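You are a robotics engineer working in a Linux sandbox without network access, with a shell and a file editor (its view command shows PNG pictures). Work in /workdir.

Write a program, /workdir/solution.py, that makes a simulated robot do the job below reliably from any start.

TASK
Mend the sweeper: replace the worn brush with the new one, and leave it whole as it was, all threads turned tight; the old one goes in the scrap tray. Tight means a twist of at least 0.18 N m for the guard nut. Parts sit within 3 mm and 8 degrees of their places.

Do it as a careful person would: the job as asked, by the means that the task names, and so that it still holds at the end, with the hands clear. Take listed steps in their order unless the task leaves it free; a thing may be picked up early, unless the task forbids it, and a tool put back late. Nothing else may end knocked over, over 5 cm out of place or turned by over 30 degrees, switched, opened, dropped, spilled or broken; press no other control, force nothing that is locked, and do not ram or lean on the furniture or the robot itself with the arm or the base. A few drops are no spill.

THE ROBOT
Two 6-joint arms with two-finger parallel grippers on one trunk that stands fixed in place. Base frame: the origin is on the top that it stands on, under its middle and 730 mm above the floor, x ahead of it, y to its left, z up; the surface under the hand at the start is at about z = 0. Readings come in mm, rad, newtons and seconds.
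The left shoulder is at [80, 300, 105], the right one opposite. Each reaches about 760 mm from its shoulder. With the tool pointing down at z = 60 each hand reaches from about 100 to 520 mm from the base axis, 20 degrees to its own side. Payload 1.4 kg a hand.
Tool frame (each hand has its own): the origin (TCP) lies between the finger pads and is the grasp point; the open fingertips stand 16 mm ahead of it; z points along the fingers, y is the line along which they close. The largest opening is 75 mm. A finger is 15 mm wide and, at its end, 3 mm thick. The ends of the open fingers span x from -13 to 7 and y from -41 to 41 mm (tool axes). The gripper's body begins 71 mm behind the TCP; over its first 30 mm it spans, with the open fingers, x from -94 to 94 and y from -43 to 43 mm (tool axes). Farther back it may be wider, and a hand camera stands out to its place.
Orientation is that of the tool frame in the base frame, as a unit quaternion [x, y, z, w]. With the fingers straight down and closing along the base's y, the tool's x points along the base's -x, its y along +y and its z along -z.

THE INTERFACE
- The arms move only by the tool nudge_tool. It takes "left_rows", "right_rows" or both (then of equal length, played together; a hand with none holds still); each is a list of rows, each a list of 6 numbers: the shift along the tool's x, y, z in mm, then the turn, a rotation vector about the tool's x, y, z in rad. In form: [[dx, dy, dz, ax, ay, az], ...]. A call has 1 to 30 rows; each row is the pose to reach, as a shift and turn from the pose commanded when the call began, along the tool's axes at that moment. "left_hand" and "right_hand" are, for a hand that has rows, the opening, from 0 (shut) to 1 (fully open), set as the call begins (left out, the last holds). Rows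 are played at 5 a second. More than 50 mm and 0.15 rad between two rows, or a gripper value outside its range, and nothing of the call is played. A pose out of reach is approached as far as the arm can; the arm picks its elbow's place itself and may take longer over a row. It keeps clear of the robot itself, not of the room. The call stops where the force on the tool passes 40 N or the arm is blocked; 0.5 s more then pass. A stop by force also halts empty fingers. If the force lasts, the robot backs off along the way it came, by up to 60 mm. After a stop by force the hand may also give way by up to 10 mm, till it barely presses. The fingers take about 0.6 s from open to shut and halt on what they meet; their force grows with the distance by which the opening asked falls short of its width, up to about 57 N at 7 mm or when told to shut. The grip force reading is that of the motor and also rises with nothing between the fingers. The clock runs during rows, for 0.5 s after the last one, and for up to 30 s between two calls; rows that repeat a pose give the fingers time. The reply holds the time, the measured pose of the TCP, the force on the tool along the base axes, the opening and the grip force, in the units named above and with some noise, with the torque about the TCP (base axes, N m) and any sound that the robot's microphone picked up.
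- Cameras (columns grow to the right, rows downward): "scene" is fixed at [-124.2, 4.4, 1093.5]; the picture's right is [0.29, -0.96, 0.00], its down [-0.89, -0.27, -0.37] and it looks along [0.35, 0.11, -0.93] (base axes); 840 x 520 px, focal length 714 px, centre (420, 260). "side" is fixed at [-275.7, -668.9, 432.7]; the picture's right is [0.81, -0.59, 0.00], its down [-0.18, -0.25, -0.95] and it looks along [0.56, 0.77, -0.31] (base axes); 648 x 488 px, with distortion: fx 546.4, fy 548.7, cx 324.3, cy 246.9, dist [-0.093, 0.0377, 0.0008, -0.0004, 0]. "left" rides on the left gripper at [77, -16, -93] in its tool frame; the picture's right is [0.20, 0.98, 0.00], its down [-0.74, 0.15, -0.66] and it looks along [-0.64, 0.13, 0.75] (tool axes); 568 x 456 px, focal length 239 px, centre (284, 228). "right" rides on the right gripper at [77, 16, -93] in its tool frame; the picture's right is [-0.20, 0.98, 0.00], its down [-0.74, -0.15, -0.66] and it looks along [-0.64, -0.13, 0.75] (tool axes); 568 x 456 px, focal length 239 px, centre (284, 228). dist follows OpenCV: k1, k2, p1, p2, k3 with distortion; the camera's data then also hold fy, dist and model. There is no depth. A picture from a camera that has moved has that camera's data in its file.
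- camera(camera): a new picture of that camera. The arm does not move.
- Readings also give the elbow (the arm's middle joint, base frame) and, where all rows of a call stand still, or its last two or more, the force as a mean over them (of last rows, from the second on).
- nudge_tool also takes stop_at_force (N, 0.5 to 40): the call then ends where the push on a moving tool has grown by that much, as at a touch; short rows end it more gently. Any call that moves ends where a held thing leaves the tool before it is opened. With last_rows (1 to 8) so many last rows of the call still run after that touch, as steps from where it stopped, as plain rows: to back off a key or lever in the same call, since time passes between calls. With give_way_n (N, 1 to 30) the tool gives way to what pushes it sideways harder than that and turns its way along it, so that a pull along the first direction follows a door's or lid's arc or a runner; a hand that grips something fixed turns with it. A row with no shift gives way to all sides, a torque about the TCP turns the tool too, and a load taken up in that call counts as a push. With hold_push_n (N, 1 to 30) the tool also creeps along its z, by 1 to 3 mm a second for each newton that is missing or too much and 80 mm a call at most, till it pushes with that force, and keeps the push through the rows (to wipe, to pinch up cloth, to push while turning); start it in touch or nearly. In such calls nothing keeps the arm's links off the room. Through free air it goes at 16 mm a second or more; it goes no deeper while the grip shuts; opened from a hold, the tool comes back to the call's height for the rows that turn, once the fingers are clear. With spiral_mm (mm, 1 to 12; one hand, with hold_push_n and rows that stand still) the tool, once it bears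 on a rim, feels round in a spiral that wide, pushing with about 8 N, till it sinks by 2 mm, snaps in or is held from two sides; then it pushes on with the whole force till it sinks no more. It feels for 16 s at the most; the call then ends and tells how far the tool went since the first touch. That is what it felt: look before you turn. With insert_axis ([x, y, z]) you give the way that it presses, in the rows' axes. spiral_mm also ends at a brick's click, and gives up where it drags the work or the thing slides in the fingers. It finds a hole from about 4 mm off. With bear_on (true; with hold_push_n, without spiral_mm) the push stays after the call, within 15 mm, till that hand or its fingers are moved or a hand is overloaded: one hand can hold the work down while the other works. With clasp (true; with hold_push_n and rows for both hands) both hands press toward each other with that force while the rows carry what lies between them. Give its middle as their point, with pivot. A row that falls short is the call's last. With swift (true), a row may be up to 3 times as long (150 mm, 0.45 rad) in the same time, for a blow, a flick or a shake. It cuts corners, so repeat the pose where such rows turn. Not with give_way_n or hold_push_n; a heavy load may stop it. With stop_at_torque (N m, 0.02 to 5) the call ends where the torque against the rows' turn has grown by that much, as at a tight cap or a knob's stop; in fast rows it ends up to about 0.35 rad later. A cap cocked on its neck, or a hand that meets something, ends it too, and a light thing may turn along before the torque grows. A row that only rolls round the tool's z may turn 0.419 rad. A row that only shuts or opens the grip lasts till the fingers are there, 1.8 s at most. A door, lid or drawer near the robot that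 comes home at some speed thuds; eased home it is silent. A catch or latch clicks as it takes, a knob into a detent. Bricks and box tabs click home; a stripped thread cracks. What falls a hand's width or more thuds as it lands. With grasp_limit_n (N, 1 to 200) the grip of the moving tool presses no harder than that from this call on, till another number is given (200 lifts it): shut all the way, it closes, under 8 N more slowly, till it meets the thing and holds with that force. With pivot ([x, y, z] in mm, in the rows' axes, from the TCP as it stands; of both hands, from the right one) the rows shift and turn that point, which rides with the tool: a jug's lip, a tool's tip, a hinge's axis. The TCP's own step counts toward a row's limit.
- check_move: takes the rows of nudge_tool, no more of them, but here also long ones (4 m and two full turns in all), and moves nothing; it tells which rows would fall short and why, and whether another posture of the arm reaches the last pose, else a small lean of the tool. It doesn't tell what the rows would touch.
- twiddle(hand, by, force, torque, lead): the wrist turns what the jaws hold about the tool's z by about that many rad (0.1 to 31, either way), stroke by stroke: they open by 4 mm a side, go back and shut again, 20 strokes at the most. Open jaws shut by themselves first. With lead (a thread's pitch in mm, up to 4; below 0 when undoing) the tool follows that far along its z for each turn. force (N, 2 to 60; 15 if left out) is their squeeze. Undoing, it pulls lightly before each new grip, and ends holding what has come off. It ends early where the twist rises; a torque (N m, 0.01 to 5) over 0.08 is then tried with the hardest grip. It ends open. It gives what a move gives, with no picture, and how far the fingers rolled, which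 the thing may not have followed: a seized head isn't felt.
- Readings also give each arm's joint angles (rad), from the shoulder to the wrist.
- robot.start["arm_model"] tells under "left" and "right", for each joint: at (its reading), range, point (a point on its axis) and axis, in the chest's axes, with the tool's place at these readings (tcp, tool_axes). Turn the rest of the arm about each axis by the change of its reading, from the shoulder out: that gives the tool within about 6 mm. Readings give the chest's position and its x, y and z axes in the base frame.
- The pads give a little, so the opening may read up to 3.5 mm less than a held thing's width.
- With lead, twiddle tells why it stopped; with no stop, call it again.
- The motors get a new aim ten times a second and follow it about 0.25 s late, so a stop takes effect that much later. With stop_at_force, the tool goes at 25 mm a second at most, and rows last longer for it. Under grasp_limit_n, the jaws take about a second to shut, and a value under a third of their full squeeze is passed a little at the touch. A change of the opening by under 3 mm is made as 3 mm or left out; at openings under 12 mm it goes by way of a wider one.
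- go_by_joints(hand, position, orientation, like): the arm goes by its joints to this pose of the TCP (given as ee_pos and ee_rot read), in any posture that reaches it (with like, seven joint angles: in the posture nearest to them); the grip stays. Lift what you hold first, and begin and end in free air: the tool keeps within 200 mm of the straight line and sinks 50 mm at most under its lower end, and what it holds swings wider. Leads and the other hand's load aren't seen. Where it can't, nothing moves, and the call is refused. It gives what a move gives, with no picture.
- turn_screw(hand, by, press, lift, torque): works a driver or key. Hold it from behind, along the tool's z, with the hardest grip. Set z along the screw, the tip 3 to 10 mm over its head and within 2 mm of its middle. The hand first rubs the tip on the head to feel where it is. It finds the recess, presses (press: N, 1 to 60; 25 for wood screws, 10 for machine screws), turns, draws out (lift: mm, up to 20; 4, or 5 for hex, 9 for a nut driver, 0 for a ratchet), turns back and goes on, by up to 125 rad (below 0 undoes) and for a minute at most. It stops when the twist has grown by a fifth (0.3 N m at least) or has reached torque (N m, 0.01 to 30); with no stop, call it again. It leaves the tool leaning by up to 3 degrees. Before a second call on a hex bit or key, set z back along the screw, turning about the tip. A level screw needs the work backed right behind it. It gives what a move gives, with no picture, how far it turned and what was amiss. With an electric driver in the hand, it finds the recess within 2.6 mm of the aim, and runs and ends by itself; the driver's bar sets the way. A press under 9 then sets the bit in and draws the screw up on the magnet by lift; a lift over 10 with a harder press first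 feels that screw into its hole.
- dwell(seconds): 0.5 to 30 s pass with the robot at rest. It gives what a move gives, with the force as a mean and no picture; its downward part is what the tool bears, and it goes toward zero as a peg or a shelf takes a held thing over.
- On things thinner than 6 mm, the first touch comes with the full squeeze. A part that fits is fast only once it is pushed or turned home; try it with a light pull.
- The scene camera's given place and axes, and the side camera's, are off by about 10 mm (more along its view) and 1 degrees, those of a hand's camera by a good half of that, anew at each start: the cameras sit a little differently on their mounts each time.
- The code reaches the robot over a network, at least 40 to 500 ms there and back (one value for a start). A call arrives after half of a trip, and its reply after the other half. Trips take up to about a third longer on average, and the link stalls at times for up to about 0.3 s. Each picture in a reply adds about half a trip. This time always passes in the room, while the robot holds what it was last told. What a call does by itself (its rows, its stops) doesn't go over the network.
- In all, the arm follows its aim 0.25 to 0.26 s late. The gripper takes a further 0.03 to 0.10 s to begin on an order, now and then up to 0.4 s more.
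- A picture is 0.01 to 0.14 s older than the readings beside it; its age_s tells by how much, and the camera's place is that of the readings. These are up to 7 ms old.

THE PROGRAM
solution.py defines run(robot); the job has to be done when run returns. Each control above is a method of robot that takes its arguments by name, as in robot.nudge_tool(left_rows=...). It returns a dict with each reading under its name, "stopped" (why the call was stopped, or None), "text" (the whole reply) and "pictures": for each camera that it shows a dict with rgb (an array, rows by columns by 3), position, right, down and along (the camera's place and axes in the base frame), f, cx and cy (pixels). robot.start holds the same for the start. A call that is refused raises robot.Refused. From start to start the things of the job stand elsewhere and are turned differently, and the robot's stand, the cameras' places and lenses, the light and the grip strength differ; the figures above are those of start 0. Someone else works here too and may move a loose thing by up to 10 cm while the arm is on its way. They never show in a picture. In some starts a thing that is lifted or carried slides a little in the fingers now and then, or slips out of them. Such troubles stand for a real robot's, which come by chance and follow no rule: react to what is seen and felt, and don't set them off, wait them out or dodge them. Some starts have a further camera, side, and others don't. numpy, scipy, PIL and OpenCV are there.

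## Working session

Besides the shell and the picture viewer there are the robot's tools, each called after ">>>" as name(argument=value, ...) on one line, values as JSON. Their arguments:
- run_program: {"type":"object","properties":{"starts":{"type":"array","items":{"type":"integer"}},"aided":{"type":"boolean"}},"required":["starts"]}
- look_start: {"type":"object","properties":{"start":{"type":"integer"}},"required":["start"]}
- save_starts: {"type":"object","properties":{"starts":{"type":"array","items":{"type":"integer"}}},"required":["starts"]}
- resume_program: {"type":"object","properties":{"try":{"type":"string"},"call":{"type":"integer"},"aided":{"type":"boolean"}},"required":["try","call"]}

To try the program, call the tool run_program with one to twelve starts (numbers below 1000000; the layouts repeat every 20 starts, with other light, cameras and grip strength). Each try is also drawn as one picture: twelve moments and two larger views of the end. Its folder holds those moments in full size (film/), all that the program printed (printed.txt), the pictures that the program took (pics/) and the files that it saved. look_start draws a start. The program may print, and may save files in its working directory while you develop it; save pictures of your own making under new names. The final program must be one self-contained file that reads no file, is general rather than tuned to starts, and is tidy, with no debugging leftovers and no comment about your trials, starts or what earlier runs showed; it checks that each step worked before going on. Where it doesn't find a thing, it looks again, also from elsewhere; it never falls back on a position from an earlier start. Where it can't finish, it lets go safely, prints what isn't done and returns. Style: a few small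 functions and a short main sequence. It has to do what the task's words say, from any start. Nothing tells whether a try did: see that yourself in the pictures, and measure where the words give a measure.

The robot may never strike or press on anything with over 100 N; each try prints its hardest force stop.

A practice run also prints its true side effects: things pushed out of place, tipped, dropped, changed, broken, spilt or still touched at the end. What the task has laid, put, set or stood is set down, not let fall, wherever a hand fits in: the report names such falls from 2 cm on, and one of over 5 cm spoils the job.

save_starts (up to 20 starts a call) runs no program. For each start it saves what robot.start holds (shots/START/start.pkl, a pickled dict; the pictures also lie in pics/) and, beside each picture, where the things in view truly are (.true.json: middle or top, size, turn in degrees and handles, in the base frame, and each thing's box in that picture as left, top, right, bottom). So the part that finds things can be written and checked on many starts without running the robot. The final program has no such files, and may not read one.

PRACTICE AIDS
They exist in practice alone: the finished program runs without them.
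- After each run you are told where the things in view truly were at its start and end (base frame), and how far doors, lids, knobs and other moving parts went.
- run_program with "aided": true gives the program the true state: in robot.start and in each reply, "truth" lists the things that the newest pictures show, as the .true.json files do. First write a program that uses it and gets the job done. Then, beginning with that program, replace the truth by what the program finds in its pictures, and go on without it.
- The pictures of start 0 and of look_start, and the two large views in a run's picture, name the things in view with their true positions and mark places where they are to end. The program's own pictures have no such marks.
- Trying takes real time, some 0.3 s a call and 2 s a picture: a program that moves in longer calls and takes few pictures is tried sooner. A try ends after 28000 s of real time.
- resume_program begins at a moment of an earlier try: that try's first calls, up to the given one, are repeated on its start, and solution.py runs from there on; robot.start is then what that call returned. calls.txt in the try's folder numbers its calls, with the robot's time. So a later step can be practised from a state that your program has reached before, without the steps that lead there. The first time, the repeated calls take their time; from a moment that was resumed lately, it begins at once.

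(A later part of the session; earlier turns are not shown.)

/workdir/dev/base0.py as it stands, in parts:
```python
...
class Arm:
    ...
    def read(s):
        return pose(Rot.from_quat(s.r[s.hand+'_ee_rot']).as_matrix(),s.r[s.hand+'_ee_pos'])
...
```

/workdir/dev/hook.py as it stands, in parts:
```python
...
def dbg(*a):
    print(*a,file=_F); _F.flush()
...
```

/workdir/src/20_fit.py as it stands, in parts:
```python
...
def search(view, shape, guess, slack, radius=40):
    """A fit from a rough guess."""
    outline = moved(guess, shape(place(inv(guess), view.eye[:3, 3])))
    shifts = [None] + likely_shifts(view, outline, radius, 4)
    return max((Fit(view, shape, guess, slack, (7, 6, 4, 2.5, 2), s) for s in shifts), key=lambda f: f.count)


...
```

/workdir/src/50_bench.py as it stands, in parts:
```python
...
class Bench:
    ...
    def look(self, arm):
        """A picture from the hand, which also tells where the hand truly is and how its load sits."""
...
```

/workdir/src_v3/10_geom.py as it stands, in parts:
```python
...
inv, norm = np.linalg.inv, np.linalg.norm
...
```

```bash
cd /workdir; grep -c "between the fingers" runs/01[234]_*/dbg.txt | grep -v ':0'; grep -h "^strokes" runs/01[234]_*/dbg.txt | sort | uniq -c | sort -rn | head -40; grep -H "TROUBLE" runs/012_*/dbg.txt | cut -c1-150
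```

```text
runs/014_start81/dbg.txt:2
    217 strokes [ 15. -74.  74.]
     10 strokes [ 25. -67.  67.]
     10 strokes [ 15. -67.  67.]
      8 strokes [ 20. -67.  67.]
      6 strokes [ 25. -60.  60.]
      4 strokes [ 15. -67.  74.]
      4 strokes [ 15. -67.  60.]
      3 strokes [ 25. -60.  67.]
      3 strokes [ 20. -67.  60.]
      3 strokes [ 15. -74.  67.]
runs/012_start42/dbg.txt:TROUBLE 355 the left nut slipped out
runs/012_start45/dbg.txt:TROUBLE 281 the guard didn't go into its place
runs/012_start46/dbg.txt:TROUBLE 167 the right arm can't reach [305. 214. 109.]
runs/012_start46/dbg.txt:TROUBLE 168 the right arm can't reach [305. 214. 109.]
runs/012_start46/dbg.txt:TROUBLE 171 the right arm can't reach [306. 213. 168.]
runs/012_start49/dbg.txt:TROUBLE 214 the new brush slipped out
runs/012_start49/dbg.txt:TROUBLE 219 the new brush wasn't where it had been
runs/012_start49/dbg.txt:TROUBLE 305 the guard slipped out
runs/012_start50/dbg.txt:TROUBLE 187 the new brush wasn't free for the fingers
runs/012_start50/dbg.txt:TROUBLE 201 the new brush wasn't free for the fingers
runs/012_start50/dbg.txt:TROUBLE 216 the new brush wasn't free for the fingers
runs/012_start50/dbg.txt:TROUBLE 231 the new brush wasn't free for the fingers
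runs/012_start50/dbg.txt:TROUBLE 246 the new brush wasn't free for the fingers
runs/012_start50/dbg.txt:TROUBLE 252 the right arm can't reach [ 396. -383.   97.]
runs/012_start50/dbg.txt:TROUBLE 263 the new brush wasn't free for the fingers
runs/012_start50/dbg.txt:TROUBLE 278 the new brush wasn't free for the fingers
runs/012_start50/dbg.txt:TROUBLE 293 the new brush wasn't free for the fingers
runs/012_start50/dbg.txt:TROUBLE 305 the new brush wasn't free for the fingers
runs/012_start50/dbg.txt:TROUBLE 320 the new brush wasn't free for the fingers
runs/012_start50/dbg.txt:TROUBLE 326 the right arm can't reach [ 416. -331.   95.]
```

```bash
cd /workdir; awk '/\[75\]/{p=1} /\[100\]/{p=0} p' runs/014_start81/dbg.txt | grep -v refit | cut -c1-230 | head -60; ls runs/014_start81 runs/014_start81/pics | head -40
```

```text
  [75] {'left_hand': 0.59, 'left_rows': '5x[-84.67, -7.57, 51.03, 0.01, -0.19, -0.01]'} t=210.9 p=[394.1, 48.4, 141.8] F=[-1.1, 1.0, -0.5] M=[0.03, -0.03, 0.0] w=44.0 g=0.1 left joints allow a turn about the tool's z of: [2.094, -
  [76] {'camera': 'left'}
look 12 l 310 0.88 surprise [-0.8 -2.2  0.3] [-0.4  0.4 -0.4] at [ -7.3 103.4 141.4]
strokes [ 25. -67.  67.]
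  [77] {'left_rows': '14x[-2.44, -2.4, 7.9, -0.5, -0.02, -1.05]'} t=214.9 p=[398.4, 42.2, 134.2] F=[-0.8, 2.2, -1.5] M=[-0.03, 0.02, 0.0] w=44.0 g=0.1 left joints allow a turn about the tool's z of: [3.491, -0.698]
  [78] {'camera': 'left'}
look 13 l 203 0.87 surprise [1.1 2.1 0.1] [-0.5  0.2  0.3] at [ -6.   94.5 130.3]
  [79] {'left_rows': '14x[1.61, 6.1, 4.11, 0.49, 0.02, 1.06]'} t=218.8 p=[395.2, 46.0, 124.7] F=[1.4, -2.3, 0.9] M=[0.02, 0.0, 0.01] w=44.0 g=0.0 left joints allow a turn about the tool's z of: [2.094, -2.094]
  [80] {'camera': 'left'}
look 14 l 268 0.86 surprise [-1.2 -2.  -0.6] [ 0.4  0.1 -0.7] at [ -6.1 100.3 124.6]
  [81] {'left_rows': '14x[-3.53, 8.51, -0.4, 0.5, 0.01, 1.06]'} t=222.7 p=[402.1, 52.2, 131.8] F=[-2.4, 1.5, -1.3] M=[0.01, -0.02, 0.03] w=44.0 g=0.0 left joints allow a turn about the tool's z of: [0.698, -3.316]
  [82] {'camera': 'left'}
look 15 l 403 0.87 surprise [-0.5 -0.7  0.8] [ 0.4 -0.3  0.2] at [  0.4 104.2 129.8]
  [83] {'left_rows': '12x[3.08, 0.38, 6.06, 0.01, -0.01, 0.0]'} t=226.2 p=[402.9, 52.4, 123.1] F=[-1.7, 1.7, -0.6] M=[0.0, 0.01, -0.01] w=44.0 g=0.0 left joints allow a turn about the tool's z of: [0.698, -3.316]
  [84] {'left_rows': '4x[6.08, 0.55, 14.84, 0.0, 0.0, -0.0]'} t=227.8 p=[403.4, 53.0, 107.1] F=[2.3, -0.7, 0.5] M=[0.02, 0.02, -0.01] w=44.0 g=0.1 left joints allow a turn about the tool's z of: [0.698, -3.316]
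  [85] {'swift': False, 'left_hand': 0.23, 'left_rows': '22x[-10.79, -2.1, 1.91, -1.0, -0.03, -2.12]'} t=233.1 p=[397.4, 45.2, 111.3] F=[-0.5, 1.8, 0.0] M=[-0.01, -0.01, -0.03] w=24.2 g=54.1 left joints allow a turn about the tool
  TRUE [('guard nut', [400.0, 43.0, 96.0], 11.0, 1)]
  [86] {'left_rows': '4x[-2.96, 0.26, -5.99, -0.0, 0.0, -0.0]'} t=234.7 p=[397.2, 45.3, 117.0] F=[-0.8, 1.2, -0.4] M=[-0.02, 0.01, 0.01] w=24.2 g=54.3 left joints allow a turn about the tool's z of: [3.491, -0.698]
  TRUE [('guard nut', [399.0, 43.0, 102.0], 11.0, 1)]
pull 6.3 5.7 [-0.8  1.2 -0.4]
  [87] {'stop_at_force': 7, 'left_rows': '2x[-2.22, 0.19, -4.49, -0.0, 0.0, -0.0]'} t=235.8 p=[397.3, 43.9, 121.8] F=[-1.1, 1.7, 0.2] M=[-0.01, -0.04, -0.03] w=24.2 g=53.9 left joints allow a turn about the tool's z of: [3.491, -0
  TRUE [('guard nut', [399.0, 42.0, 107.0], 11.0, 1)]
  [88] {'left_rows': '13x[108.01, 46.37, -49.4, 0.56, 0.0, 1.21]'} t=239.2 p=[275.4, 22.5, 117.4] F=[0.4, 0.8, -0.4] M=[-0.03, -0.01, 0.01] w=24.2 g=54.0 left joints allow a turn about the tool's z of: [2.269, -1.92]
  TRUE [('guard nut', [273.0, 8.0, 105.0], -66.0, 0)]
  [89] {'left_rows': '3x[7.79, -0.59, 18.39, -0.0, -0.0, 0.0]'} t=240.5 p=[274.6, 22.6, 99.5] F=[1.4, -0.9, 0.7] M=[0.04, 0.0, 0.02] w=24.2 g=53.9 left joints allow a turn about the tool's z of: [2.269, -1.92]
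  TRUE [('guard nut', [273.0, 8.0, 87.0], -66.0, 0)]
  [90] {'camera': 'left'}
look 16 l 198 0.78 surprise [ 0.5  8.5 -2.5] [-0.   0.4 -0.1] at [-130.6   66.9  100.2]
  load left nut 0 0.0 [-0.  0.  0.] | 43 [0.7 0.7 1.5] [1. 0. 0.] at [-125.9   69.3   85.4] [  -0.   -0. -134.]
  SLID
  [91] {'left_rows': '11x[-4.59, -4.23, 0.65, 0.0, 0.01, 0.01]'} t=243.8 p=[272.8, 15.6, 101.5] F=[-0.2, 0.5, -0.6] M=[-0.02, -0.02, -0.01] w=24.2 g=53.8 left joints allow a turn about the tool's z of: [2.269, -1.92]
  TRUE [('guard nut', [270.0, 1.0, 89.0], -67.0, 0)]
  [92] {'stop_at_force': 4, 'left_rows': '20x[15.59, -0.98, 36.01, 0.0, -0.0, -0.0]'} t=246.6 p=[274.3, 14.1, 90.7] F=[-0.8, 0.0, 0.2] M=[0.01, 0.0, -0.01] w=24.2 g=54.2 left joints allow a turn about the tool's z of: [2.269, -1.9
  TRUE [('guard nut', [271.0, -1.0, 78.0], -67.0, 0)]
  lower True [-1.5  1.4 10.7]
  [93] {'stop_at_force': 4, 'left_rows': '21x[15.2, -1.18, 37.09, 0.0, 0.0, -0.0]'} t=248.5 p=[274.4, 13.7, 90.6] F=[0.6, 0.0, -0.2] M=[0.02, 0.0, 0.0] w=24.2 g=53.8 left joints allow a turn about the tool's z of: [2.269, -1.92] s
  lower True [-0.1  0.4  0.1]
set left nut [-0.2  1.3  0.2] [ 0.7 -0.2  0.1]
  [94] {'left_hand': 0.59, 'left_rows': '4x[0.0, 0.0, -0.0, -0.0, -0.0, 0.0]'} t=250.2 p=[273.1, 15.4, 90.2] F=[-0.3, 1.0, -0.7] M=[-0.02, 0.01, 0.03] w=44.2 g=0.0 left joints allow a turn about the tool's z of: [2.269, -1.92]
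  [95] {'left_rows': '4x[-7.01, 0.98, -22.64, -0.0, 0.01, 0.0]'} t=251.8 p=[271.7, 18.0, 109.2] F=[0.1, 0.6, -2.3] M=[0.0, -0.03, -0.01] w=44.2 g=0.0 left joints allow a turn about the tool's z of: [2.269, -1.92]
  [96] {'camera': 'left'}
look 17 l 204 0.78 surprise [-0.8  0.7  0. ] [-0.1  0.  -0.5] at [-133.6   69.2  107.5]
  locate left nut [-127.4   59.7   78. ] [  -0.     0.  -134.9]
STATE take off the left nut 96
  [97] {'left_rows': '1x[-1.7, 1.15, -11.55, -0.0, 0.02, 0.0]'} t=253.1 p=[271.8, 19.7, 124.4] F=[-0.2, -0.4, -0.1] M=[0.0, 0.03, -0.01] w=44.2 g=0.1 left joints allow a turn about the tool's z of: [2.269, -1.92]
  [98] {'left_rows': '16x[230.09, 171.39, -135.65, -0.18, 0.29, -0.78]'} t=257.1 p=[211.3, 326.0, 178.1] F=[1.0, -0.4, 1.8] M=[0.03, 0.0, -0.01] w=44.2 g=0.1 left joints allow a turn about the tool's z of: [0.873, -1.222]
strokes [ 15. -74.  74.]
  [99] {'right_hand': 0.59, 'right_rows': '14x[-179.19, 187.77, 63.68, -0.09, -0.12, -0.42]'} t=260.8 p=[392.4, -150.0, 132.7] F=[0.0, -0.5, -1.0] M=[-0.01, 0.02, 0.03] w=44.0 g=0.0 right joints allow a turn about the tool's z of:
runs/014_start81:
calls.txt
dbg.txt
film
film.png
pics
printed.txt
solution.py
views.pkl

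runs/014_start81/pics:
000_left.json
000_left.png
000_right.json
000_right.png
000_scene.json
000_scene.png
000_side.json
000_side.png
001_left.json
001_left.png
003_left.json
003_left.png
004_right.json
004_right.png
007_right.json
007_right.png
008_scene.json
008_scene.png
010_left.json
010_left.png
011_left.json
011_left.png
014_left.json
014_left.png
017_left.json
017_left.png
019_left.json
019_left.png
022_left.json
```

```bash
cd /workdir; cat > dev/t_sw.py <<'E'
import re,glob,numpy as np,sys
np.set_printoptions(suppress=True,linewidth=200,precision=1)
for f in sorted(glob.glob(sys.argv[1]+'/dbg.txt')):
    L=open(f).read().split('\n'); seq=None; out=[]
    prev=None; st=None
    for l in L:
        if l.startswith('strokes'): st=l[8:]; seq=None
        m=re.search(r"\[(\d+)\] (\{.*\}) t=.* p=\[(.*?)\] F=\[(.*?)\] M=\[(.*?)\] w=(\S+)",l)
        if not m: continue
        p=np.array(eval(m[3])); a=m[2]
        if "'swift'" in a:
            if seq is None: seq=dict(st=st,p0=prev,o=[],c=[],arm='L' if 'left' in a else 'R',M=[]); out.append(seq)
            (seq['o'] if "0.59" in a.split('rows')[0] else seq['c']).append(p)
            if "0.59" not in a.split('rows')[0]: seq['M'].append(np.hypot(*eval(m[5])[:2]))
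        prev=p
    for s in out[:2]:
        o,c=np.array(s['o']),np.array(s['c'])
        if len(o)<6: continue
        lead=(eval(s['st'].replace('. ',', '))[2]-eval(s['st'].replace('. ',', '))[1])/360
        print(f[5:-8],s['arm'],s['st'],'open-descent',(o[:6]-s['p0']).mean(0)-[0,0,3.5*lead],'closed-descent z',round((c[:6,2]-s['p0'][2]).mean()-3.5*lead,1),'M',round(np.mean(s['M']),2))
E
python3 dev/t_sw.py 'runs/01[34]_*'
```

```text
013_start60 L [ 15. -74.  74.] open-descent [-2.1  1.2 -4.6] closed-descent z -3.8 M 0.22
013_start60 R [ 15. -74.  74.] open-descent [-0.9 -2.  -0.2] closed-descent z -0.4 M 0.14
013_start61 L [ 20. -67.  67.] open-descent [-1.7  0.2  4.3] closed-descent z 5.3 M 0.16
013_start61 R [ 15. -74.  74.] open-descent [-0.6 -0.1 -0.8] closed-descent z -0.6 M 0.15
013_start62 L [ 15. -74.  74.] open-descent [-1.2  1.1 -2.8] closed-descent z -1.9 M 0.17
013_start62 R [ 15. -74.  74.] open-descent [-1.2 -0.9 -2. ] closed-descent z -1.7 M 0.15
013_start63 L [ 15. -74.  74.] open-descent [-2.3  1.1 -2.2] closed-descent z -2.6 M 0.19
013_start63 R [ 15. -67.  67.] open-descent [-0.1 -0.7  3.1] closed-descent z 2.6 M 0.18
013_start64 L [ 15. -74.  74.] open-descent [-1.5  0.7  2.8] closed-descent z 2.5 M 0.18
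013_start64 R [ 15. -74.  74.] open-descent [-1.5 -0.7 -2.6] closed-descent z -2.1 M 0.12
013_start66 L [ 25. -60.  67.] open-descent [-1.5  0.6  3.8] closed-descent z 5.1 M 0.16
013_start66 R [ 15. -74.  74.] open-descent [-0.9 -1.3 -1.8] closed-descent z -1.8 M 0.2
013_start68 L [ 15. -74.  74.] open-descent [-1.5  0.7 -2.3] closed-descent z -2.2 M 0.18
013_start68 R [ 15. -74.  74.] open-descent [-1.3 -0.5 -2.4] closed-descent z -2.3 M 0.22
013_start69 L [ 15. -74.  74.] open-descent [-1.7  0.1 -1.3] closed-descent z -1.0 M 0.21
013_start69 R [ 15. -74.  74.] open-descent [-0.2 -1.8 -0.2] closed-descent z -0.4 M 0.32
013_start70 L [ 15. -74.  74.] open-descent [-0.7 -0.6  2.5] closed-descent z 1.7 M 0.24
013_start70 R [ 15. -74.  74.] open-descent [-0.5 -1.  -1.9] closed-descent z -2.0 M 0.19
013_start73 L [ 15. -74.  74.] open-descent [-1.5  1.8 -4.7] closed-descent z -3.8 M 0.24
013_start73 R [ 15. -74.  74.] open-descent [-0.9 -0.5  0.4] closed-descent z 0.0 M 0.27
013_start76 L [ 15. -74.  74.] open-descent [-0.7  0.9 -3.1] closed-descent z -2.5 M 0.17
013_start76 R [ 15. -74.  74.] open-descent [-1.3 -1.9 -1.6] closed-descent z -1.2 M 0.32
013_start78 L [ 15. -74.  74.] open-descent [-1.6  0.7 -1.7] closed-descent z -1.1 M 0.16
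013_start78 R [ 15. -74.  74.] open-descent [-1.6 -1.6 -2.3] closed-descent z -2.3 M 0.26
014_start80 L [ 15. -74.  74.] open-descent [-1.6  1.6 -2.7] closed-descent z -2.4 M 0.19
014_start80 R [ 15. -74.  74.] open-descent [-0.7 -1.9 -0.1] closed-descent z -0.3 M 0.23
014_start81 L [ 20. -67.  67.] open-descent [-2.1 -0.4  3.8] closed-descent z 4.7 M 0.11
014_start82 L [ 15. -74.  74.] open-descent [-1.2  1.  -4.8] closed-descent z -3.5 M 0.27
014_start82 R [ 15. -74.  74.] open-descent [-1.5 -0.2 -2.9] closed-descent z -2.4 M 0.2
014_start83 L [ 15. -74.  74.] open-descent [-1.5  0.2 -0.3] closed-descent z -0.7 M 0.16
014_start83 R [ 15. -67.  67.] open-descent [-0.5 -1.   1.2] closed-descent z 0.7 M 0.23
014_start84 L [ 15. -74.  74.] open-descent [-1.7  0.6  2.3] closed-descent z 2.0 M 0.23
014_start84 R [ 15. -74.  74.] open-descent [-0.2 -1.5  0.6] closed-descent z 0.6 M 0.15
014_start86 L [ 25. -60.  67.] open-descent [-1.6 -0.2  2.1] closed-descent z 3.6 M 0.16
014_start86 R [ 15. -74.  74.] open-descent [-2.   0.2 -1.3] closed-descent z -1.3 M 0.2
014_start88 L [ 15. -74.  74.] open-descent [-1.4  1.5  0. ] closed-descent z 0.1 M 0.16
014_start88 R [ 15. -74.  74.] open-descent [-1.8 -0.3 -2.5] closed-descent z -2.3 M 0.14
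014_start92 L [ 15. -74.  74.] open-descent [-1.4  0.2 -2.4] closed-descent z -2.2 M 0.2
014_start93 L [ 15. -74.  74.] open-descent [-1.1 -0.2 -1.9] closed-descent z -1.5 M 0.2
014_start93 R [ 15. -74.  74.] open-descent [-0.8 -1.  -0.6] closed-descent z -0.8 M 0.2
014_start95 L [ 15. -74.  74.] open-descent [-0.7  1.4 -0.8] closed-descent z -0.5 M 0.13
014_start95 R [ 15. -74.  74.] open-descent [-1.  -1.3  1.5] closed-descent z 1.1 M 0.26
014_start97 L [ 15. -74.  67.] open-descent [-2.1  1.2  2.9] closed-descent z 2.4 M 0.19
014_start97 R [ 15. -74.  74.] open-descent [-1.6 -1.9 -0.8] closed-descent z -0.8 M 0.28
014_start99 L [ 15. -74.  74.] open-descent [-0.8  1.2  2.4] closed-descent z 1.9 M 0.16
014_start99 R [ 15. -74.  74.] open-descent [-1.  -0.5 -0.4] closed-descent z -0.4 M 0.13
```

```bash
cd /workdir; cat > dev/t_sw.py <<'E'
import re,glob,numpy as np,sys
np.set_printoptions(suppress=True,linewidth=200,precision=1)
num=lambda s:np.array([float(x) for x in s.replace(',',' ').split()])
for f in sorted(glob.glob(sys.argv[1]+'/dbg.txt')):
    L=open(f).read().split('\n'); seq=None; out=[]
    prev=None; st=None; offs=[]
    for l in L:
        if l.startswith('strokes'): st=l[8:]; seq=None
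        m=re.search(r"^look.* at \[(.*)\]",l)
        if m and prev is not None: offs.append(num(m[1])[2]-prev[2])
        m=re.search(r"\[(\d+)\] (\{.*\}) t=.* p=\[(.*?)\] F=\[(.*?)\] M=\[(.*?)\] w=(\S+)",l)
        if not m: continue
        p=np.array(eval(m[3])); a=m[2]
        if "'swift'" in a:
            op="0.59" in a.split('rows')[0]
            if seq is None: seq=dict(st=st,p0=prev,o=[],c=[],arm='L' if 'left' in a else 'R',offs=offs[-3:],screw=op); out.append(seq)
            (seq['o'] if op else seq['c']).append(p)
        prev=p
    for s in out:
        o,c=np.array(s['o']),np.array(s['c'])
        if len(o)<6: continue
        e=num(s['st'][1:-1]); lead=(e[2]-e[1])/360; g=87+12.8
        if s['screw']:
            h=6-lead*np.arange(6); print(f[5:-8],s['arm'],s['st'],'SCREW descent %.1f'%(s['p0'][2]+s['offs'][2]-g-6),'open',o[:6,2]+s['offs'][0]-g-h,'closed',c[:6,2]+s['offs'][2]-g-h+lead)
        else:
            h=lead*np.arange(1,7); print(f[5:-8],s['arm'],s['st'],'UNDO  descent %.1f'%(s['p0'][2]+s['offs'][2]-g),'open',o[:6,2]+s['offs'][2]-g-h,'closed',c[:6,2]+s['offs'][0]-g-h)
E
python3 dev/t_sw.py 'runs/014_*'
```

```text
014_start80 L [ 15. -74.  74.] UNDO  descent 2.0 open [-0.4 -1.  -0.2 -0.6 -1.3 -0.6] closed [ 1.7 -0.  -0.6  0.3 -0.3 -0.9]
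014_start80 R [ 15. -74.  74.] UNDO  descent 1.8 open [2.1 1.4 0.8 1.9 1.7 2.5] closed [1.9 2.8 2.1 1.5 2.4 2.2]
014_start80 R [ 15. -74.  74.] SCREW descent 1.7 open [2.4 0.8 2.1 1.2 1.4 2.1] closed [1.4 0.8 1.7 0.9 1.1 1.6]
014_start80 L [ 15. -74.  74.] SCREW descent 0.9 open [-2.  -1.5 -1.3 -1.7 -1.7 -2.2] closed [-2.4 -2.2 -1.3 -2.2 -1.7 -2.2]
014_start81 L [ 20. -67.  67.] UNDO  descent -1.7 open [2.  1.8 1.9 2.4 2.5 2.2] closed [-0.7  3.3  3.1  3.9  3.5  3.9]
014_start81 R [ 15. -74.  74.] UNDO  descent 0.8 open [1.3 2.3 2.6 1.9 2.1 2.2] closed [1.6 2.2 3.2 3.5 2.7 2.7]
014_start81 R [ 15. -74.  74.] SCREW descent 0.2 open [1.  2.6 1.9 2.7 1.5 3.1] closed [0.1 1.3 0.9 1.5 0.7 2.3]
014_start81 L [ 20. -67.  60.] SCREW descent -0.7 open [2.2 3.3 1.7 2.4 2.2 2.7] closed [1.4 2.4 1.2 1.7 1.8 1.8]
014_start82 L [ 15. -74.  74.] UNDO  descent 3.6 open [-0.7 -1.3 -0.8 -1.6 -1.8 -0.8] closed [ 3.7  0.2 -0.3  0.2 -0.6 -0.9]
014_start82 R [ 15. -74.  74.] UNDO  descent 1.4 open [-1.5 -1.7 -1.1 -2.  -0.9 -1.7] closed [ 1.8  0.3 -0.4 -0.1 -0.3  0.9]
014_start82 R [ 15. -74.  74.] SCREW descent -1.1 open [-0.4 -0.4 -0.8 -0.2 -0.3 -0.1] closed [-0.7 -0.8 -0.8 -0.6 -0.5 -0.3]
014_start82 L [ 15. -74.  74.] SCREW descent 2.1 open [-1.2 -1.7 -1.7 -0.8 -0.5 -0.9] closed [-1.8 -2.  -1.8 -1.5 -1.  -1.3]
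014_start83 L [ 15. -74.  74.] UNDO  descent 1.7 open [1.  1.8 1.9 1.5 1.4 0.7] closed [1.6 1.1 1.8 2.1 1.7 1.4]
014_start83 R [ 15. -67.  67.] UNDO  descent -0.6 open [1.  0.9 0.8 0.6 0.  0.4] closed [-2.2  1.2  1.2  0.6  0.5 -0.1]
014_start83 R [ 15. -67.  60.] SCREW descent -4.6 open [ 0.5  2.  -0.1  0.2  1.   1.1] closed [ 0.3  1.  -0.5 -0.4  0.5  0.7]
014_start83 L [ 15. -74.  74.] SCREW descent -3.4 open [ 0.2  0.6  0.6 -0.7 -0.7  0.1] closed [-0.5  0.  -0.1 -1.1 -1.1 -0.4]
014_start84 L [ 15. -74.  74.] UNDO  descent -1.7 open [ 1.5 -0.   0.6  0.9  0.   0.6] closed [-0.9  1.9  0.5  1.4  1.1  1.4]
014_start84 R [ 15. -74.  74.] UNDO  descent 0.6 open [0.5 0.7 1.7 1.6 1.2 1.4] closed [1.1 0.8 1.4 1.9 1.9 1.9]
014_start84 R [ 15. -74.  74.] SCREW descent -2.4 open [0.9 0.8 1.5 1.2 1.3 1.1] closed [0.7 0.4 1.4 1.5 1.4 1.2]
014_start84 L [ 15. -74.  74.] SCREW descent -0.8 open [1.1 0.5 0.7 1.6 1.3 0.1] closed [-0.9 -1.3 -0.2 -0.5 -0.  -1.7]
014_start86 L [ 25. -60.  67.] UNDO  descent 0.2 open [3.7 2.3 3.2 1.6 1.7 1.2] closed [-0.9  3.6  3.1  3.8  2.2  2.3]
014_start86 R [ 15. -74.  74.] UNDO  descent 1.5 open [ 0.1 -0.1  0.6 -0.2  0.9 -0.1] closed [1.8 0.4 0.4 0.8 0.3 0.8]
014_start86 R [ 15. -74.  74.] SCREW descent 2.5 open [ 0.8  0.   0.6  0.5 -0.4  0.3] closed [-0.1 -0.5  0.3 -0.1 -0.4 -0.2]
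014_start86 L [ 25. -60.  60.] SCREW descent -2.9 open [2.8 2.9 2.2 3.1 1.7 4. ] closed [1.8 2.  1.5 2.5 1.2 2.8]
014_start88 L [ 15. -74.  74.] UNDO  descent 0.3 open [ 0.4 -0.4  0.7  0.5  0.3  0.5] closed [0.3 0.4 0.7 1.1 0.8 0.3]
014_start88 R [ 15. -74.  74.] UNDO  descent 1.2 open [-1.4 -1.2 -1.2 -1.5 -0.9 -1.3] closed [-0.3 -2.2 -1.7 -1.2 -1.5 -1.3]
014_start88 R [ 15. -74.  74.] SCREW descent 1.1 open [1.  0.9 0.9 0.9 0.9 0.7] closed [0.6 0.9 1.2 0.7 1.1 1.1]
014_start88 L [ 15. -74.  74.] SCREW descent 1.4 open [1.2 0.4 1.2 0.3 0.4 0.1] closed [-0.1 -0.8 -0.2 -1.  -0.6 -1.1]
014_start92 L [ 15. -74.  74.] UNDO  descent 2.5 open [-0.2  0.3 -0.2  0.5 -0.1  0.2] closed [2.2 0.6 1.2 0.9 1.3 0.7]
014_start93 L [ 15. -74.  74.] UNDO  descent 0.6 open [-2.  -1.9 -0.8 -1.4  0.  -1.4] closed [ 0.7 -1.4 -1.7 -0.6 -0.8 -0.1]
014_start93 R [ 15. -74.  74.] UNDO  descent 0.8 open [ 0.1  0.4  0.3  0.1  0.5 -0.4] closed [-1.1 -0.6 -0.5 -0.3 -0.4 -0.3]
014_start93 R [ 15. -74.  74.] SCREW descent -2.2 open [ 0.2  0.2 -0.7 -0.4  0.5 -0. ] closed [ 0.3  0.  -0.6 -0.4  0.6 -0. ]
014_start95 L [ 15. -74.  74.] UNDO  descent 1.3 open [0.1 0.9 0.8 0.7 0.4 0.3] closed [1.8 1.  1.4 1.4 1.6 1.1]
014_start95 R [ 15. -74.  74.] UNDO  descent -2.1 open [-0.2 -0.9 -0.  -0.7 -1.2 -0.8] closed [-2.5 -0.2 -1.1  0.2 -0.9 -0.8]
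014_start97 L [ 15. -74.  67.] UNDO  descent -1.6 open [0.9 1.4 1.1 0.7 1.1 2.6] closed [-0.9  1.9  2.5  2.4  1.4  2.1]
014_start97 R [ 15. -74.  74.] UNDO  descent -0.6 open [-1.4 -1.2 -1.6 -1.7 -1.1 -1.3] closed [-0.8 -0.9 -0.8 -1.2 -0.9 -0.7]
014_start99 L [ 15. -74.  74.] UNDO  descent -1.3 open [1.8 0.6 1.8 1.  0.5 0.8] closed [-1.6  2.   1.6  2.8  1.5  2.3]
014_start99 R [ 15. -74.  74.] UNDO  descent -1.9 open [-2.4 -2.8 -2.1 -2.3 -2.2 -1.8] closed [-1.4 -1.9 -2.2 -1.6 -2.  -1.5]
014_start99 R [ 15. -74.  74.] SCREW descent 0.7 open [ 1.2  0.3 -0.4  0.4  0.7  0.1] closed [ 0.9  0.2 -0.5  1.   0.6  0.4]
014_start99 L [ 15. -67.  67.] SCREW descent -7.2 open [ 0.3  0.2  0.3 -0.3 -0.8  0.5] closed [-0.5 -0.6 -0.6 -0.8 -0.3  0.2]
```

```bash
cd /workdir; cat > dev/t_nut.py <<'E'
import re,glob,numpy as np,sys
np.set_printoptions(suppress=True,linewidth=200,precision=0)
num=lambda s:np.array([float(x) for x in s.replace(',',' ').split()])
rows=[]
for f in sorted(glob.glob(sys.argv[1]+'/dbg.txt')):
    L=open(f).read().split('\n'); nuts=[]; S=None; lk=None
    for l in L:
        if l.startswith('  TRUE'):
            for n,c,y,t in eval(l[7:]):
                if n=='guard nut': nuts.append((np.array(c),t))
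                if n=='sweeper' or 'sweeper' in n and S is None: S=np.array(c); Sy=y
        if l.startswith('look'): lk=l
        m=re.search(r"refit (\w+) nut True (\d+) (\S+) .* at \[(.*?)\] \[(.*?)\]",l)
        if m and S is not None:
            p=num(m[4]); r=num(m[5])
            from scipy.spatial.transform import Rotation as R
            tilt=np.degrees(np.arccos(R.from_rotvec(np.radians(r)).as_matrix()[2,2]))
            q=np.r_[p[:2]+S[:2],p[2]]
            d=[np.linalg.norm(q-c) for c,t in nuts]; i=int(np.argmin(d))
            rows.append((d[i]>12,f[5:-8],lk.split()[1],int(m[2]),float(m[3]),round(tilt),p,round(d[i],1),nuts[i][1],num(lk.split('at [')[1][:-1])))
print('FALSE')
for r in rows:
    if r[0]: print(*r[1:])
print('TRUE but weak or tilted')
for r in rows:
    if not r[0] and (r[4]<0.8 or r[5]>8): print(*r[1:])
print(len(rows))
E
grep -m3 TRUE runs/014_start80/dbg.txt | cut -c1-900; python3 dev/t_nut.py 'runs/01[34]_*' | awk 'NR<200'
```

```text
  TRUE [('brush', [294.0, -236.0, 25.0], -102.0, 9), ('brush guard', [300.0, 90.0, 77.0], -90.0, 0), ('guard nut', [300.0, 187.0, 87.0], -90.0, 0), ('guard nut', [300.0, -7.0, 87.0], -90.0, 0), ('worn brush', [300.0, 90.0, 67.0], -90.0, 0), ('brush holder', [293.0, -236.0, 13.0], -12.0, 0), ('service leaflet', [502.0, 459.0, 133.0], -86.0, 0), ('upturned sweeper', [300.0, 90.0, 49.0], -90.0, 0), ('scrap tray', [210.0, 410.0, 15.0], -90.0, 0), ('desk lamp', [520.0, -699.0, 258.0], -30.0, 0)]
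  TRUE [('cube bin', [210.0, -720.0, 93.0], -90.0, 0)]
  TRUE [('guard nut', [299.0, 187.0, 90.0], -129.0, 0)]/workdir/dev/t_nut.py:17: RuntimeWarning: invalid value encountered in arccos
  tilt=np.degrees(np.arccos(R.from_rotvec(np.radians(r)).as_matrix()[2,2]))
Traceback (most recent call last):
  File "/workdir/dev/t_nut.py", line 20, in <module>
    rows.append((d[i]>12,f[5:-8],lk.split()[1],int(m[2]),float(m[3]),round(tilt),p,round(d[i],1),nuts[i][1],num(lk.split('at [')[1][:-1])))
                                                                     ~~~~~^^^^^^
ValueError: cannot convert float NaN to integer
```

```bash
cd /workdir; sed -i 's/np.arccos(R.from_rotvec(np.radians(r)).as_matrix()\[2,2\])/np.arccos(min(1,R.from_rotvec(np.radians(r)).as_matrix()[2,2]))/' dev/t_nut.py; python3 dev/t_nut.py 'runs/01[34]_*' | sed 's/array//g' > /tmp/nut.txt; wc /tmp/nut.txt; grep -n TRUE /tmp/nut.txt; awk '!s[$1 $3 $4 $5 $6 $7]++' /tmp/nut.txt | head -170
```

```text
  166  2251 11311 /tmp/nut.txt
89:TRUE but weak or tilted
FALSE
013_start61 77 43 0.61 20 [-41. 222.  12.] 151.4 0 [-186.  137.  170.]
013_start61 77 33 0.75 21 [  19. -121.   76.] 31.1 0 [-186.  137.  170.]
013_start61 81 38 0.97 4 [-138.   68.   88.] 12.7 1 [-188.  138.  169.]
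013_start61 81 43 0.61 1 [-25. 221.   4.] 151.3 0 [-188.  138.  169.]
013_start61 81 36 0.77 5 [  17. -117.   77.] 27.2 0 [-188.  138.  169.]
013_start63 66 33 0.65 26 [-41. -80. 113.] 46.5 0 [-123. -143.  166.]
013_start63 86 29 0.97 3 [-139.   68.   91.] 14.9 0 [-195.  128.  171.]
013_start63 86 43 0.61 22 [-29. 224.   2.] 155.5 0 [-195.  128.  171.]
013_start63 86 45 0.64 24 [-35. 224.   8.] 153.5 0 [-195.  128.  171.]
013_start63 108 49 0.7 20 [33. 77. 77.] 35.8 33 [-183.  252.  170.]
013_start63 110 53 0.76 24 [ 24. 113.  79.] 29.8 0 [-129.  -81.  164.]
013_start63 114 27 0.63 24 [  -4. -142.   76.] 46.0 0 [ -95. -147.  170.]
013_start63 115 45 0.64 21 [ -8. 124.  82.] 29.0 0 [ -87. -192.  168.]
013_start63 116 46 0.66 25 [21. 61. 76.] 37.9 33 [-12. 136. 141.]
013_start63 118 45 0.64 25 [-48. 430.   5.] 346.8 0 [-184.  251.  170.]
013_start63 118 50 0.71 20 [34. 76. 78.] 36.7 33 [-184.  251.  170.]
013_start68 80 44 0.9 6 [-135.   70.   87.] 12.5 1 [-179.  142.  171.]
013_start69 88 37 0.76 25 [-45.  75. 114.] 48.2 0 [-132.  128.  171.]
013_start70 17 31 0.86 0 [ 18. -92.  78.] 20.5 0 [ -88. -140.  168.]
013_start76 96 50 0.71 19 [-13. 165.  81.] 69.5 0 [-171. -149.  174.]
013_start76 100 48 0.69 22 [-16. 163.  82.] 68.3 0 [ -99. -153.  173.]
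013_start78 6 47 0.85 6 [-92.  79.  87.] 14.2 0 [-161.  143.  172.]
013_start78 6 34 0.65 21 [ -55. -128.   81.] 63.7 0 [-161.  143.  172.]
014_start80 6 47 0.9 5 [-30.  91.  96.] 15.2 0 [-115.  137.  170.]
014_start80 6 44 0.63 23 [ -10. -122.   83.] 27.8 0 [-115.  137.  170.]
014_start80 6 60 0.86 25 [  16. -119.   76.] 29.0 0 [-115.  137.  170.]
014_start80 6 47 0.67 33 [ -38. -130.   77.] 51.4 0 [-115.  137.  170.]
014_start80 10 44 0.63 27 [ -10. -159.   81.] 63.5 0 [-126.  129.  170.]
014_start80 13 43 0.61 30 [165. 247.  -2.] 240.1 0 [-93. 217. 170.]
014_start80 79 49 0.7 30 [-12. 160.  82.] 63.9 0 [-162. -150.  171.]
014_start80 79 41 0.65 34 [-11. 137.  83.] 41.5 0 [-162. -150.  171.]
014_start80 80 46 0.66 26 [159. 355.   7.] 313.9 0 [-18. 162. 147.]
014_start80 85 32 0.8 26 [219. -17.  10.] 245.4 0 [  4.   8. 167.]
014_start80 85 52 0.74 34 [   6. -246.    4.] 170.3 0 [  4.   8. 167.]
014_start81 86 44 0.63 31 [ -32. -201.    3.] 137.8 0 [-167. -124.  172.]
014_start81 110 44 0.63 29 [ -11. -159.   81.] 63.0 0 [-107.  110.  167.]
014_start81 110 45 0.64 32 [ -35. -128.   79.] 47.4 0 [-107.  110.  167.]
014_start81 111 46 0.66 28 [ 22. 131.  77.] 40.4 1 [ -38. -134.  142.]
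014_start82 65 44 0.63 29 [-13. 160.  81.] 64.7 0 [ -84. -149.  170.]
014_start82 65 49 0.7 21 [ -7. 118.  85.] 22.2 0 [ -84. -149.  170.]
014_start83 6 34 0.92 4 [-111.   76.   94.] 24.3 0 [-180.  130.  170.]
014_start83 6 46 0.66 33 [-38. 225.  11.] 153.7 0 [-180.  130.  170.]
014_start83 66 49 0.7 21 [ -6. 120.  84.] 24.2 0 [ -68. -152.  167.]
014_start83 70 49 0.98 5 [-113.  -72.   86.] 13.2 0 [-184. -137.  169.]
014_start84 13 46 0.87 7 [-84. -92.  92.] 21.6 0 [-166. -137.  171.]
014_start84 13 43 0.61 29 [ -4. 161.  78.] 64.6 0 [-166. -137.  171.]
014_start86 6 36 0.88 0 [-133.   71.   87.] 14.1 0 [-172.  142.  165.]
014_start86 11 44 0.63 29 [-32. 221.   4.] 152.9 0 [-175.  146.  167.]
014_start86 11 44 0.63 30 [-34. 221.   6.] 152.2 0 [-175.  146.  167.]
014_start86 11 56 0.8 0 [  14. -116.   78.] 25.4 0 [-175.  146.  167.]
014_start86 85 43 0.61 26 [  3. 163.  76.] 67.1 0 [-208. -105.  171.]
014_start86 109 43 0.61 30 [-86. 250.   9.] 192.3 0 [-89.  24. 170.]
014_start86 109 43 0.61 3 [ 99. 173.  13.] 138.3 26 [-89.  24. 170.]
014_start86 110 44 0.63 29 [ 88. 178.   0.] 142.5 26 [-87. 259.  76.]
014_start86 110 52 0.74 20 [119. 224.  12.] 181.9 26 [-87. 259.  76.]
014_start86 110 48 0.69 14 [-15.  96. 102.] 12.4 1 [-87. 259.  76.]
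014_start86 110 60 0.86 0 [   8. -129.   79.] 34.2 0 [-87. 259.  76.]
014_start86 110 49 0.7 24 [-30. 117.  62.] 44.0 0 [-87. 259.  76.]
014_start86 110 45 0.64 37 [-57. -96.  85.] 55.7 1 [-87. 259.  76.]
014_start86 110 59 0.84 0 [   9. -135.   79.] 39.9 0 [-87. 259.  76.]
014_start86 110 39 0.63 21 [-14. 105.  83.] 16.0 0 [-87. 259.  76.]
014_start86 111 55 0.79 22 [ 12. 114.  88.] 12.6 26 [   2. -134.  143.]
014_start86 111 43 0.61 29 [-18. 162.  83.] 65.2 26 [   2. -134.  143.]
014_start88 69 45 0.64 39 [-351.   26.   -1.] 240.8 1 [-185. -140.  170.]
014_start88 73 47 0.67 41 [-350.   26.   -1.] 239.5 1 [-185. -140.  170.]
014_start88 73 27 0.63 36 [-140.  -65.   75.] 12.7 0 [-185. -140.  170.]
014_start88 92 29 0.67 33 [-359.    7.    7.] 248.8 0 [-178.  142.  170.]
014_start88 92 28 0.97 26 [  19. -120.   75.] 32.0 0 [-178.  142.  170.]
014_start92 6 26 0.76 27 [-52.  96.  98.] 23.2 33 [-118.  149.  170.]
014_start92 7 47 0.67 36 [-310.   47.    4.] 287.6 33 [-54. 103. 160.]
014_start93 6 43 0.61 34 [-292. -119.   -2.] 262.6 0 [-159.  100.  167.]
014_start93 6 38 0.72 6 [ 9. 52. 74.] 47.3 0 [-159.  100.  167.]
014_start93 116 43 0.61 35 [-287. -109.    7.] 181.2 0 [-155.  106.  165.]
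014_start93 116 33 0.62 29 [ -50. -135.   84.] 52.3 28 [-155.  106.  165.]
014_start93 116 43 0.61 24 [ -78. -144.   79.] 66.7 0 [-155.  106.  165.]
014_start95 6 49 0.94 4 [-126.   70.   87.] 14.5 0 [-203.  121.  170.]
014_start95 6 45 0.64 29 [-25. 225.  -3.] 158.6 0 [-203.  121.  170.]
014_start95 6 47 0.67 29 [-47. 220.   8.] 153.3 0 [-203.  121.  170.]
014_start95 6 45 0.66 28 [ -39. -141.   72.] 60.7 0 [-203.  121.  170.]
014_start95 17 45 0.64 40 [ -57. -269.    2.] 200.1 0 [-182. -140.  170.]
014_start99 13 50 0.71 37 [-94. 132.   6.] 108.8 1 [-107. -128.  167.]
014_start99 84 34 0.61 23 [ 32. -55.  74.] 19.8 27 [ -56. -111.  168.]
014_start99 85 48 0.69 32 [231.  -1.  -3.] 222.6 27 [ 27. -53. 137.]
014_start99 85 50 0.71 32 [221.  -2.   4.] 210.7 27 [ 27. -53. 137.]
014_start99 87 43 0.61 29 [267.  55.  -1.] 274.1 27 [ 33. -72. 109.]
014_start99 118 44 0.63 29 [  -7. -164.   78.] 68.3 0 [-151.  141.  169.]
014_start99 118 50 0.71 34 [ -38. -127.   78.] 49.4 0 [-151.  141.  169.]
TRUE but weak or tilted
013_start63 105 53 0.76 36 [ 5. 92. 92.] 1.9 33 [-83. 138. 170.]
013_start63 106 51 0.73 36 [ 7. 91. 90.] 4.0 33 [-85. 137. 169.]
013_start63 108 56 0.8 23 [11. 88. 90.] 8.2 33 [-183.  252.  170.]
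013_start63 108 58 0.83 23 [ 7. 90. 92.] 3.8 33 [-183.  252.  170.]
013_start63 109 65 0.93 31 [ 6. 91. 93.] 2.4 33 [  9.  72. 148.]
013_start63 119 68 0.97 32 [ 7. 92. 91.] 4.0 33 [ 24.  77. 142.]
013_start63 119 67 0.96 31 [ 8. 92. 90.] 5.0 33 [ 24.  77. 142.]
013_start64 83 51 0.73 0 [-56.  74.  78.] 1.1 0 [-60.  81. 139.]
013_start64 84 52 0.74 0 [-56.  74.  78.] 1.1 0 [-60.  79. 105.]
013_start66 84 56 0.8 23 [-33. -78.  79.] 6.5 28 [ -93. -121.  171.]
013_start66 84 54 0.77 24 [-35. -78.  80.] 4.1 28 [ -93. -121.  171.]
013_start66 85 56 0.8 24 [-37. -78.  83.] 1.0 28 [-40. -81. 139.]
013_start66 86 63 0.9 24 [-37. -78.  83.] 1.1 28 [-45. -85. 108.]
013_start76 7 51 0.73 13 [-0. 98. 93.] 1.1 0 [-92. 272. 172.]
013_start78 93 54 0.77 3 [-57.  70.  78.] 1.8 0 [-66.  76. 140.]
013_start78 94 52 0.74 3 [-57.  70.  78.] 1.9 0 [-62.  73. 106.]
014_start80 75 57 0.81 29 [ -1. -85.  90.] 4.8 29 [ -64. -167.  170.]
014_start80 75 59 0.84 28 [  1. -84.  88.] 7.6 29 [ -64. -167.  170.]
014_start80 76 53 0.76 29 [ -3. -88.  92.] 1.1 29 [ -0. -90. 154.]
014_start80 77 43 0.61 29 [ -3. -88.  92.] 1.0 29 [ -3. -94. 119.]
014_start80 106 64 0.91 28 [-5. 87. 91.] 2.0 27 [-89. 138. 172.]
014_start80 106 64 0.91 28 [-6. 88. 92.] 1.5 27 [-89. 138. 172.]
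014_start80 107 61 0.87 28 [-4. 88. 91.] 2.3 27 [-12.  86. 152.]
014_start80 108 64 0.91 28 [-5. 88. 91.] 2.4 27 [ -9.  85. 119.]
014_start81 106 47 0.67 28 [-37.  46.  83.] 0.9 30 [-102.  113.  168.]
014_start81 107 48 0.69 26 [-40.  46.  85.] 2.3 30 [-46.  49. 145.]
014_start81 108 58 0.83 30 [-37.  46.  84.] 0.9 30 [-48.  48. 110.]
014_start81 112 45 0.64 32 [-35.  52.  82.] 7.0 30 [ 20. 141. 140.]
014_start81 113 49 0.7 30 [-36.  44.  82.] 3.5 30 [-44.  50. 146.]
014_start81 114 56 0.8 28 [-40.  44.  84.] 1.5 27 [-44.  48. 110.]
014_start82 65 62 0.89 25 [-10. -88.  92.] 1.6 24 [ -84. -149.  170.]
014_start82 65 60 0.86 24 [ -6. -85.  89.] 5.0 24 [ -84. -149.  170.]
014_start82 65 59 0.84 25 [ -3. -83.  86.] 9.5 24 [ -84. -149.  170.]
014_start82 66 62 0.89 24 [ -8. -88.  93.] 1.7 24 [ -9. -92. 156.]
014_start82 67 59 0.84 23 [ -9. -87.  92.] 0.6 24 [ -6. -91. 121.]
014_start82 89 44 0.63 27 [ 1. 86. 93.] 3.4 23 [-71. 149. 169.]
014_start82 89 49 0.7 23 [ 4. 84. 91.] 1.0 23 [-71. 149. 169.]
014_start82 90 61 0.87 23 [ 4. 84. 91.] 1.3 23 [  2.  95. 152.]
014_start82 91 54 0.77 23 [ 4. 84. 91.] 0.6 23 [  3.  91. 118.]
014_start83 66 49 0.7 33 [ 11. -93.  90.] 2.0 26 [ -68. -152.  167.]
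014_start83 66 47 0.67 33 [ 11. -94.  90.] 1.6 26 [ -68. -152.  167.]
014_start83 67 60 0.86 25 [ 12. -93.  91.] 1.4 26 [  3. -99. 152.]
014_start83 68 45 0.64 35 [ 11. -94.  91.] 1.0 26 [  7. -98. 116.]
014_start83 89 58 0.83 27 [-1. 86. 92.] 1.1 27 [-87. 134. 171.]
014_start83 89 58 0.83 27 [ 1. 86. 91.] 1.9 27 [-87. 134. 171.]
014_start83 90 60 0.86 27 [-0. 87. 93.] 2.1 27 [ -4.  92. 156.]
014_start83 91 58 0.83 27 [-0. 87. 93.] 2.4 27 [ -4.  93. 122.]
014_start84 66 69 0.99 26 [ -4. -95.  86.] 4.1 0 [ -94. -142.  172.]
014_start84 67 51 0.73 31 [ -8. -99.  89.] 5.3 28 [-12. -94. 153.]
014_start84 68 66 0.94 29 [-11. -98.  92.] 1.6 28 [-13. -99. 120.]
014_start84 93 64 0.91 28 [-10.  96.  92.] 2.0 30 [-84. 151. 166.]
014_start84 93 63 0.9 27 [-8. 95. 91.] 4.0 30 [-84. 151. 166.]
014_start84 94 58 0.83 28 [-10.  96.  92.] 2.1 30 [-16.  99. 152.]
014_start84 95 62 0.89 27 [-11.  97.  93.] 2.0 30 [-15.  98. 116.]
014_start86 112 55 0.79 25 [ 11. 103.  92.] 1.8 26 [  6. 114. 155.]
014_start86 113 51 0.73 25 [ 10. 103.  92.] 1.5 26 [  5. 102. 151.]
014_start86 114 45 0.64 35 [ 10. 102.  92.] 1.4 26 [  5. 101. 118.]
014_start88 69 26 0.7 26 [-129.  -64.   82.] 4.8 0 [-185. -140.  170.]
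014_start88 92 32 0.73 2 [-132.   69.   87.] 10.7 1 [-178.  142.  170.]
014_start93 80 62 0.89 28 [  -8. -104.   92.] 1.1 28 [ -12. -106.  129.]
014_start93 81 67 0.96 28 [  -8. -104.   92.] 1.2 28 [ -70. -183.  169.]
014_start93 81 64 0.91 26 [ -5. -99.  88.] 5.3 0 [ -70. -183.  169.]
014_start93 81 61 0.87 27 [ -2. -96.  85.] 2.7 0 [ -70. -183.  169.]
014_start93 82 61 0.87 28 [  -8. -104.   92.] 1.1 28 [ -17. -112.  155.]
014_start93 112 47 0.67 27 [-37.  57.  85.] 2.0 34 [-104.  212.  169.]
014_start93 112 48 0.69 27 [-36.  56.  84.] 0.6 34 [-104.  212.  169.]
014_start93 113 46 0.66 6 [-40.  57.  86.] 4.6 34 [-43.  60. 141.]
014_start93 114 44 0.63 27 [-40.  57.  87.] 5.3 34 [-43.  60. 112.]
014_start99 85 59 0.84 26 [ 37. -70.  84.] 1.8 27 [ 27. -53. 137.]
014_start99 86 56 0.8 25 [ 39. -71.  82.] 2.0 27 [ 32. -72. 142.]
014_start99 87 44 0.63 22 [ 40. -72.  78.] 5.8 27 [ 33. -72. 109.]
014_start99 114 30 0.91 29 [-127.   58.   78.] 0.7 1 [-180.  139.  168.]
564
```

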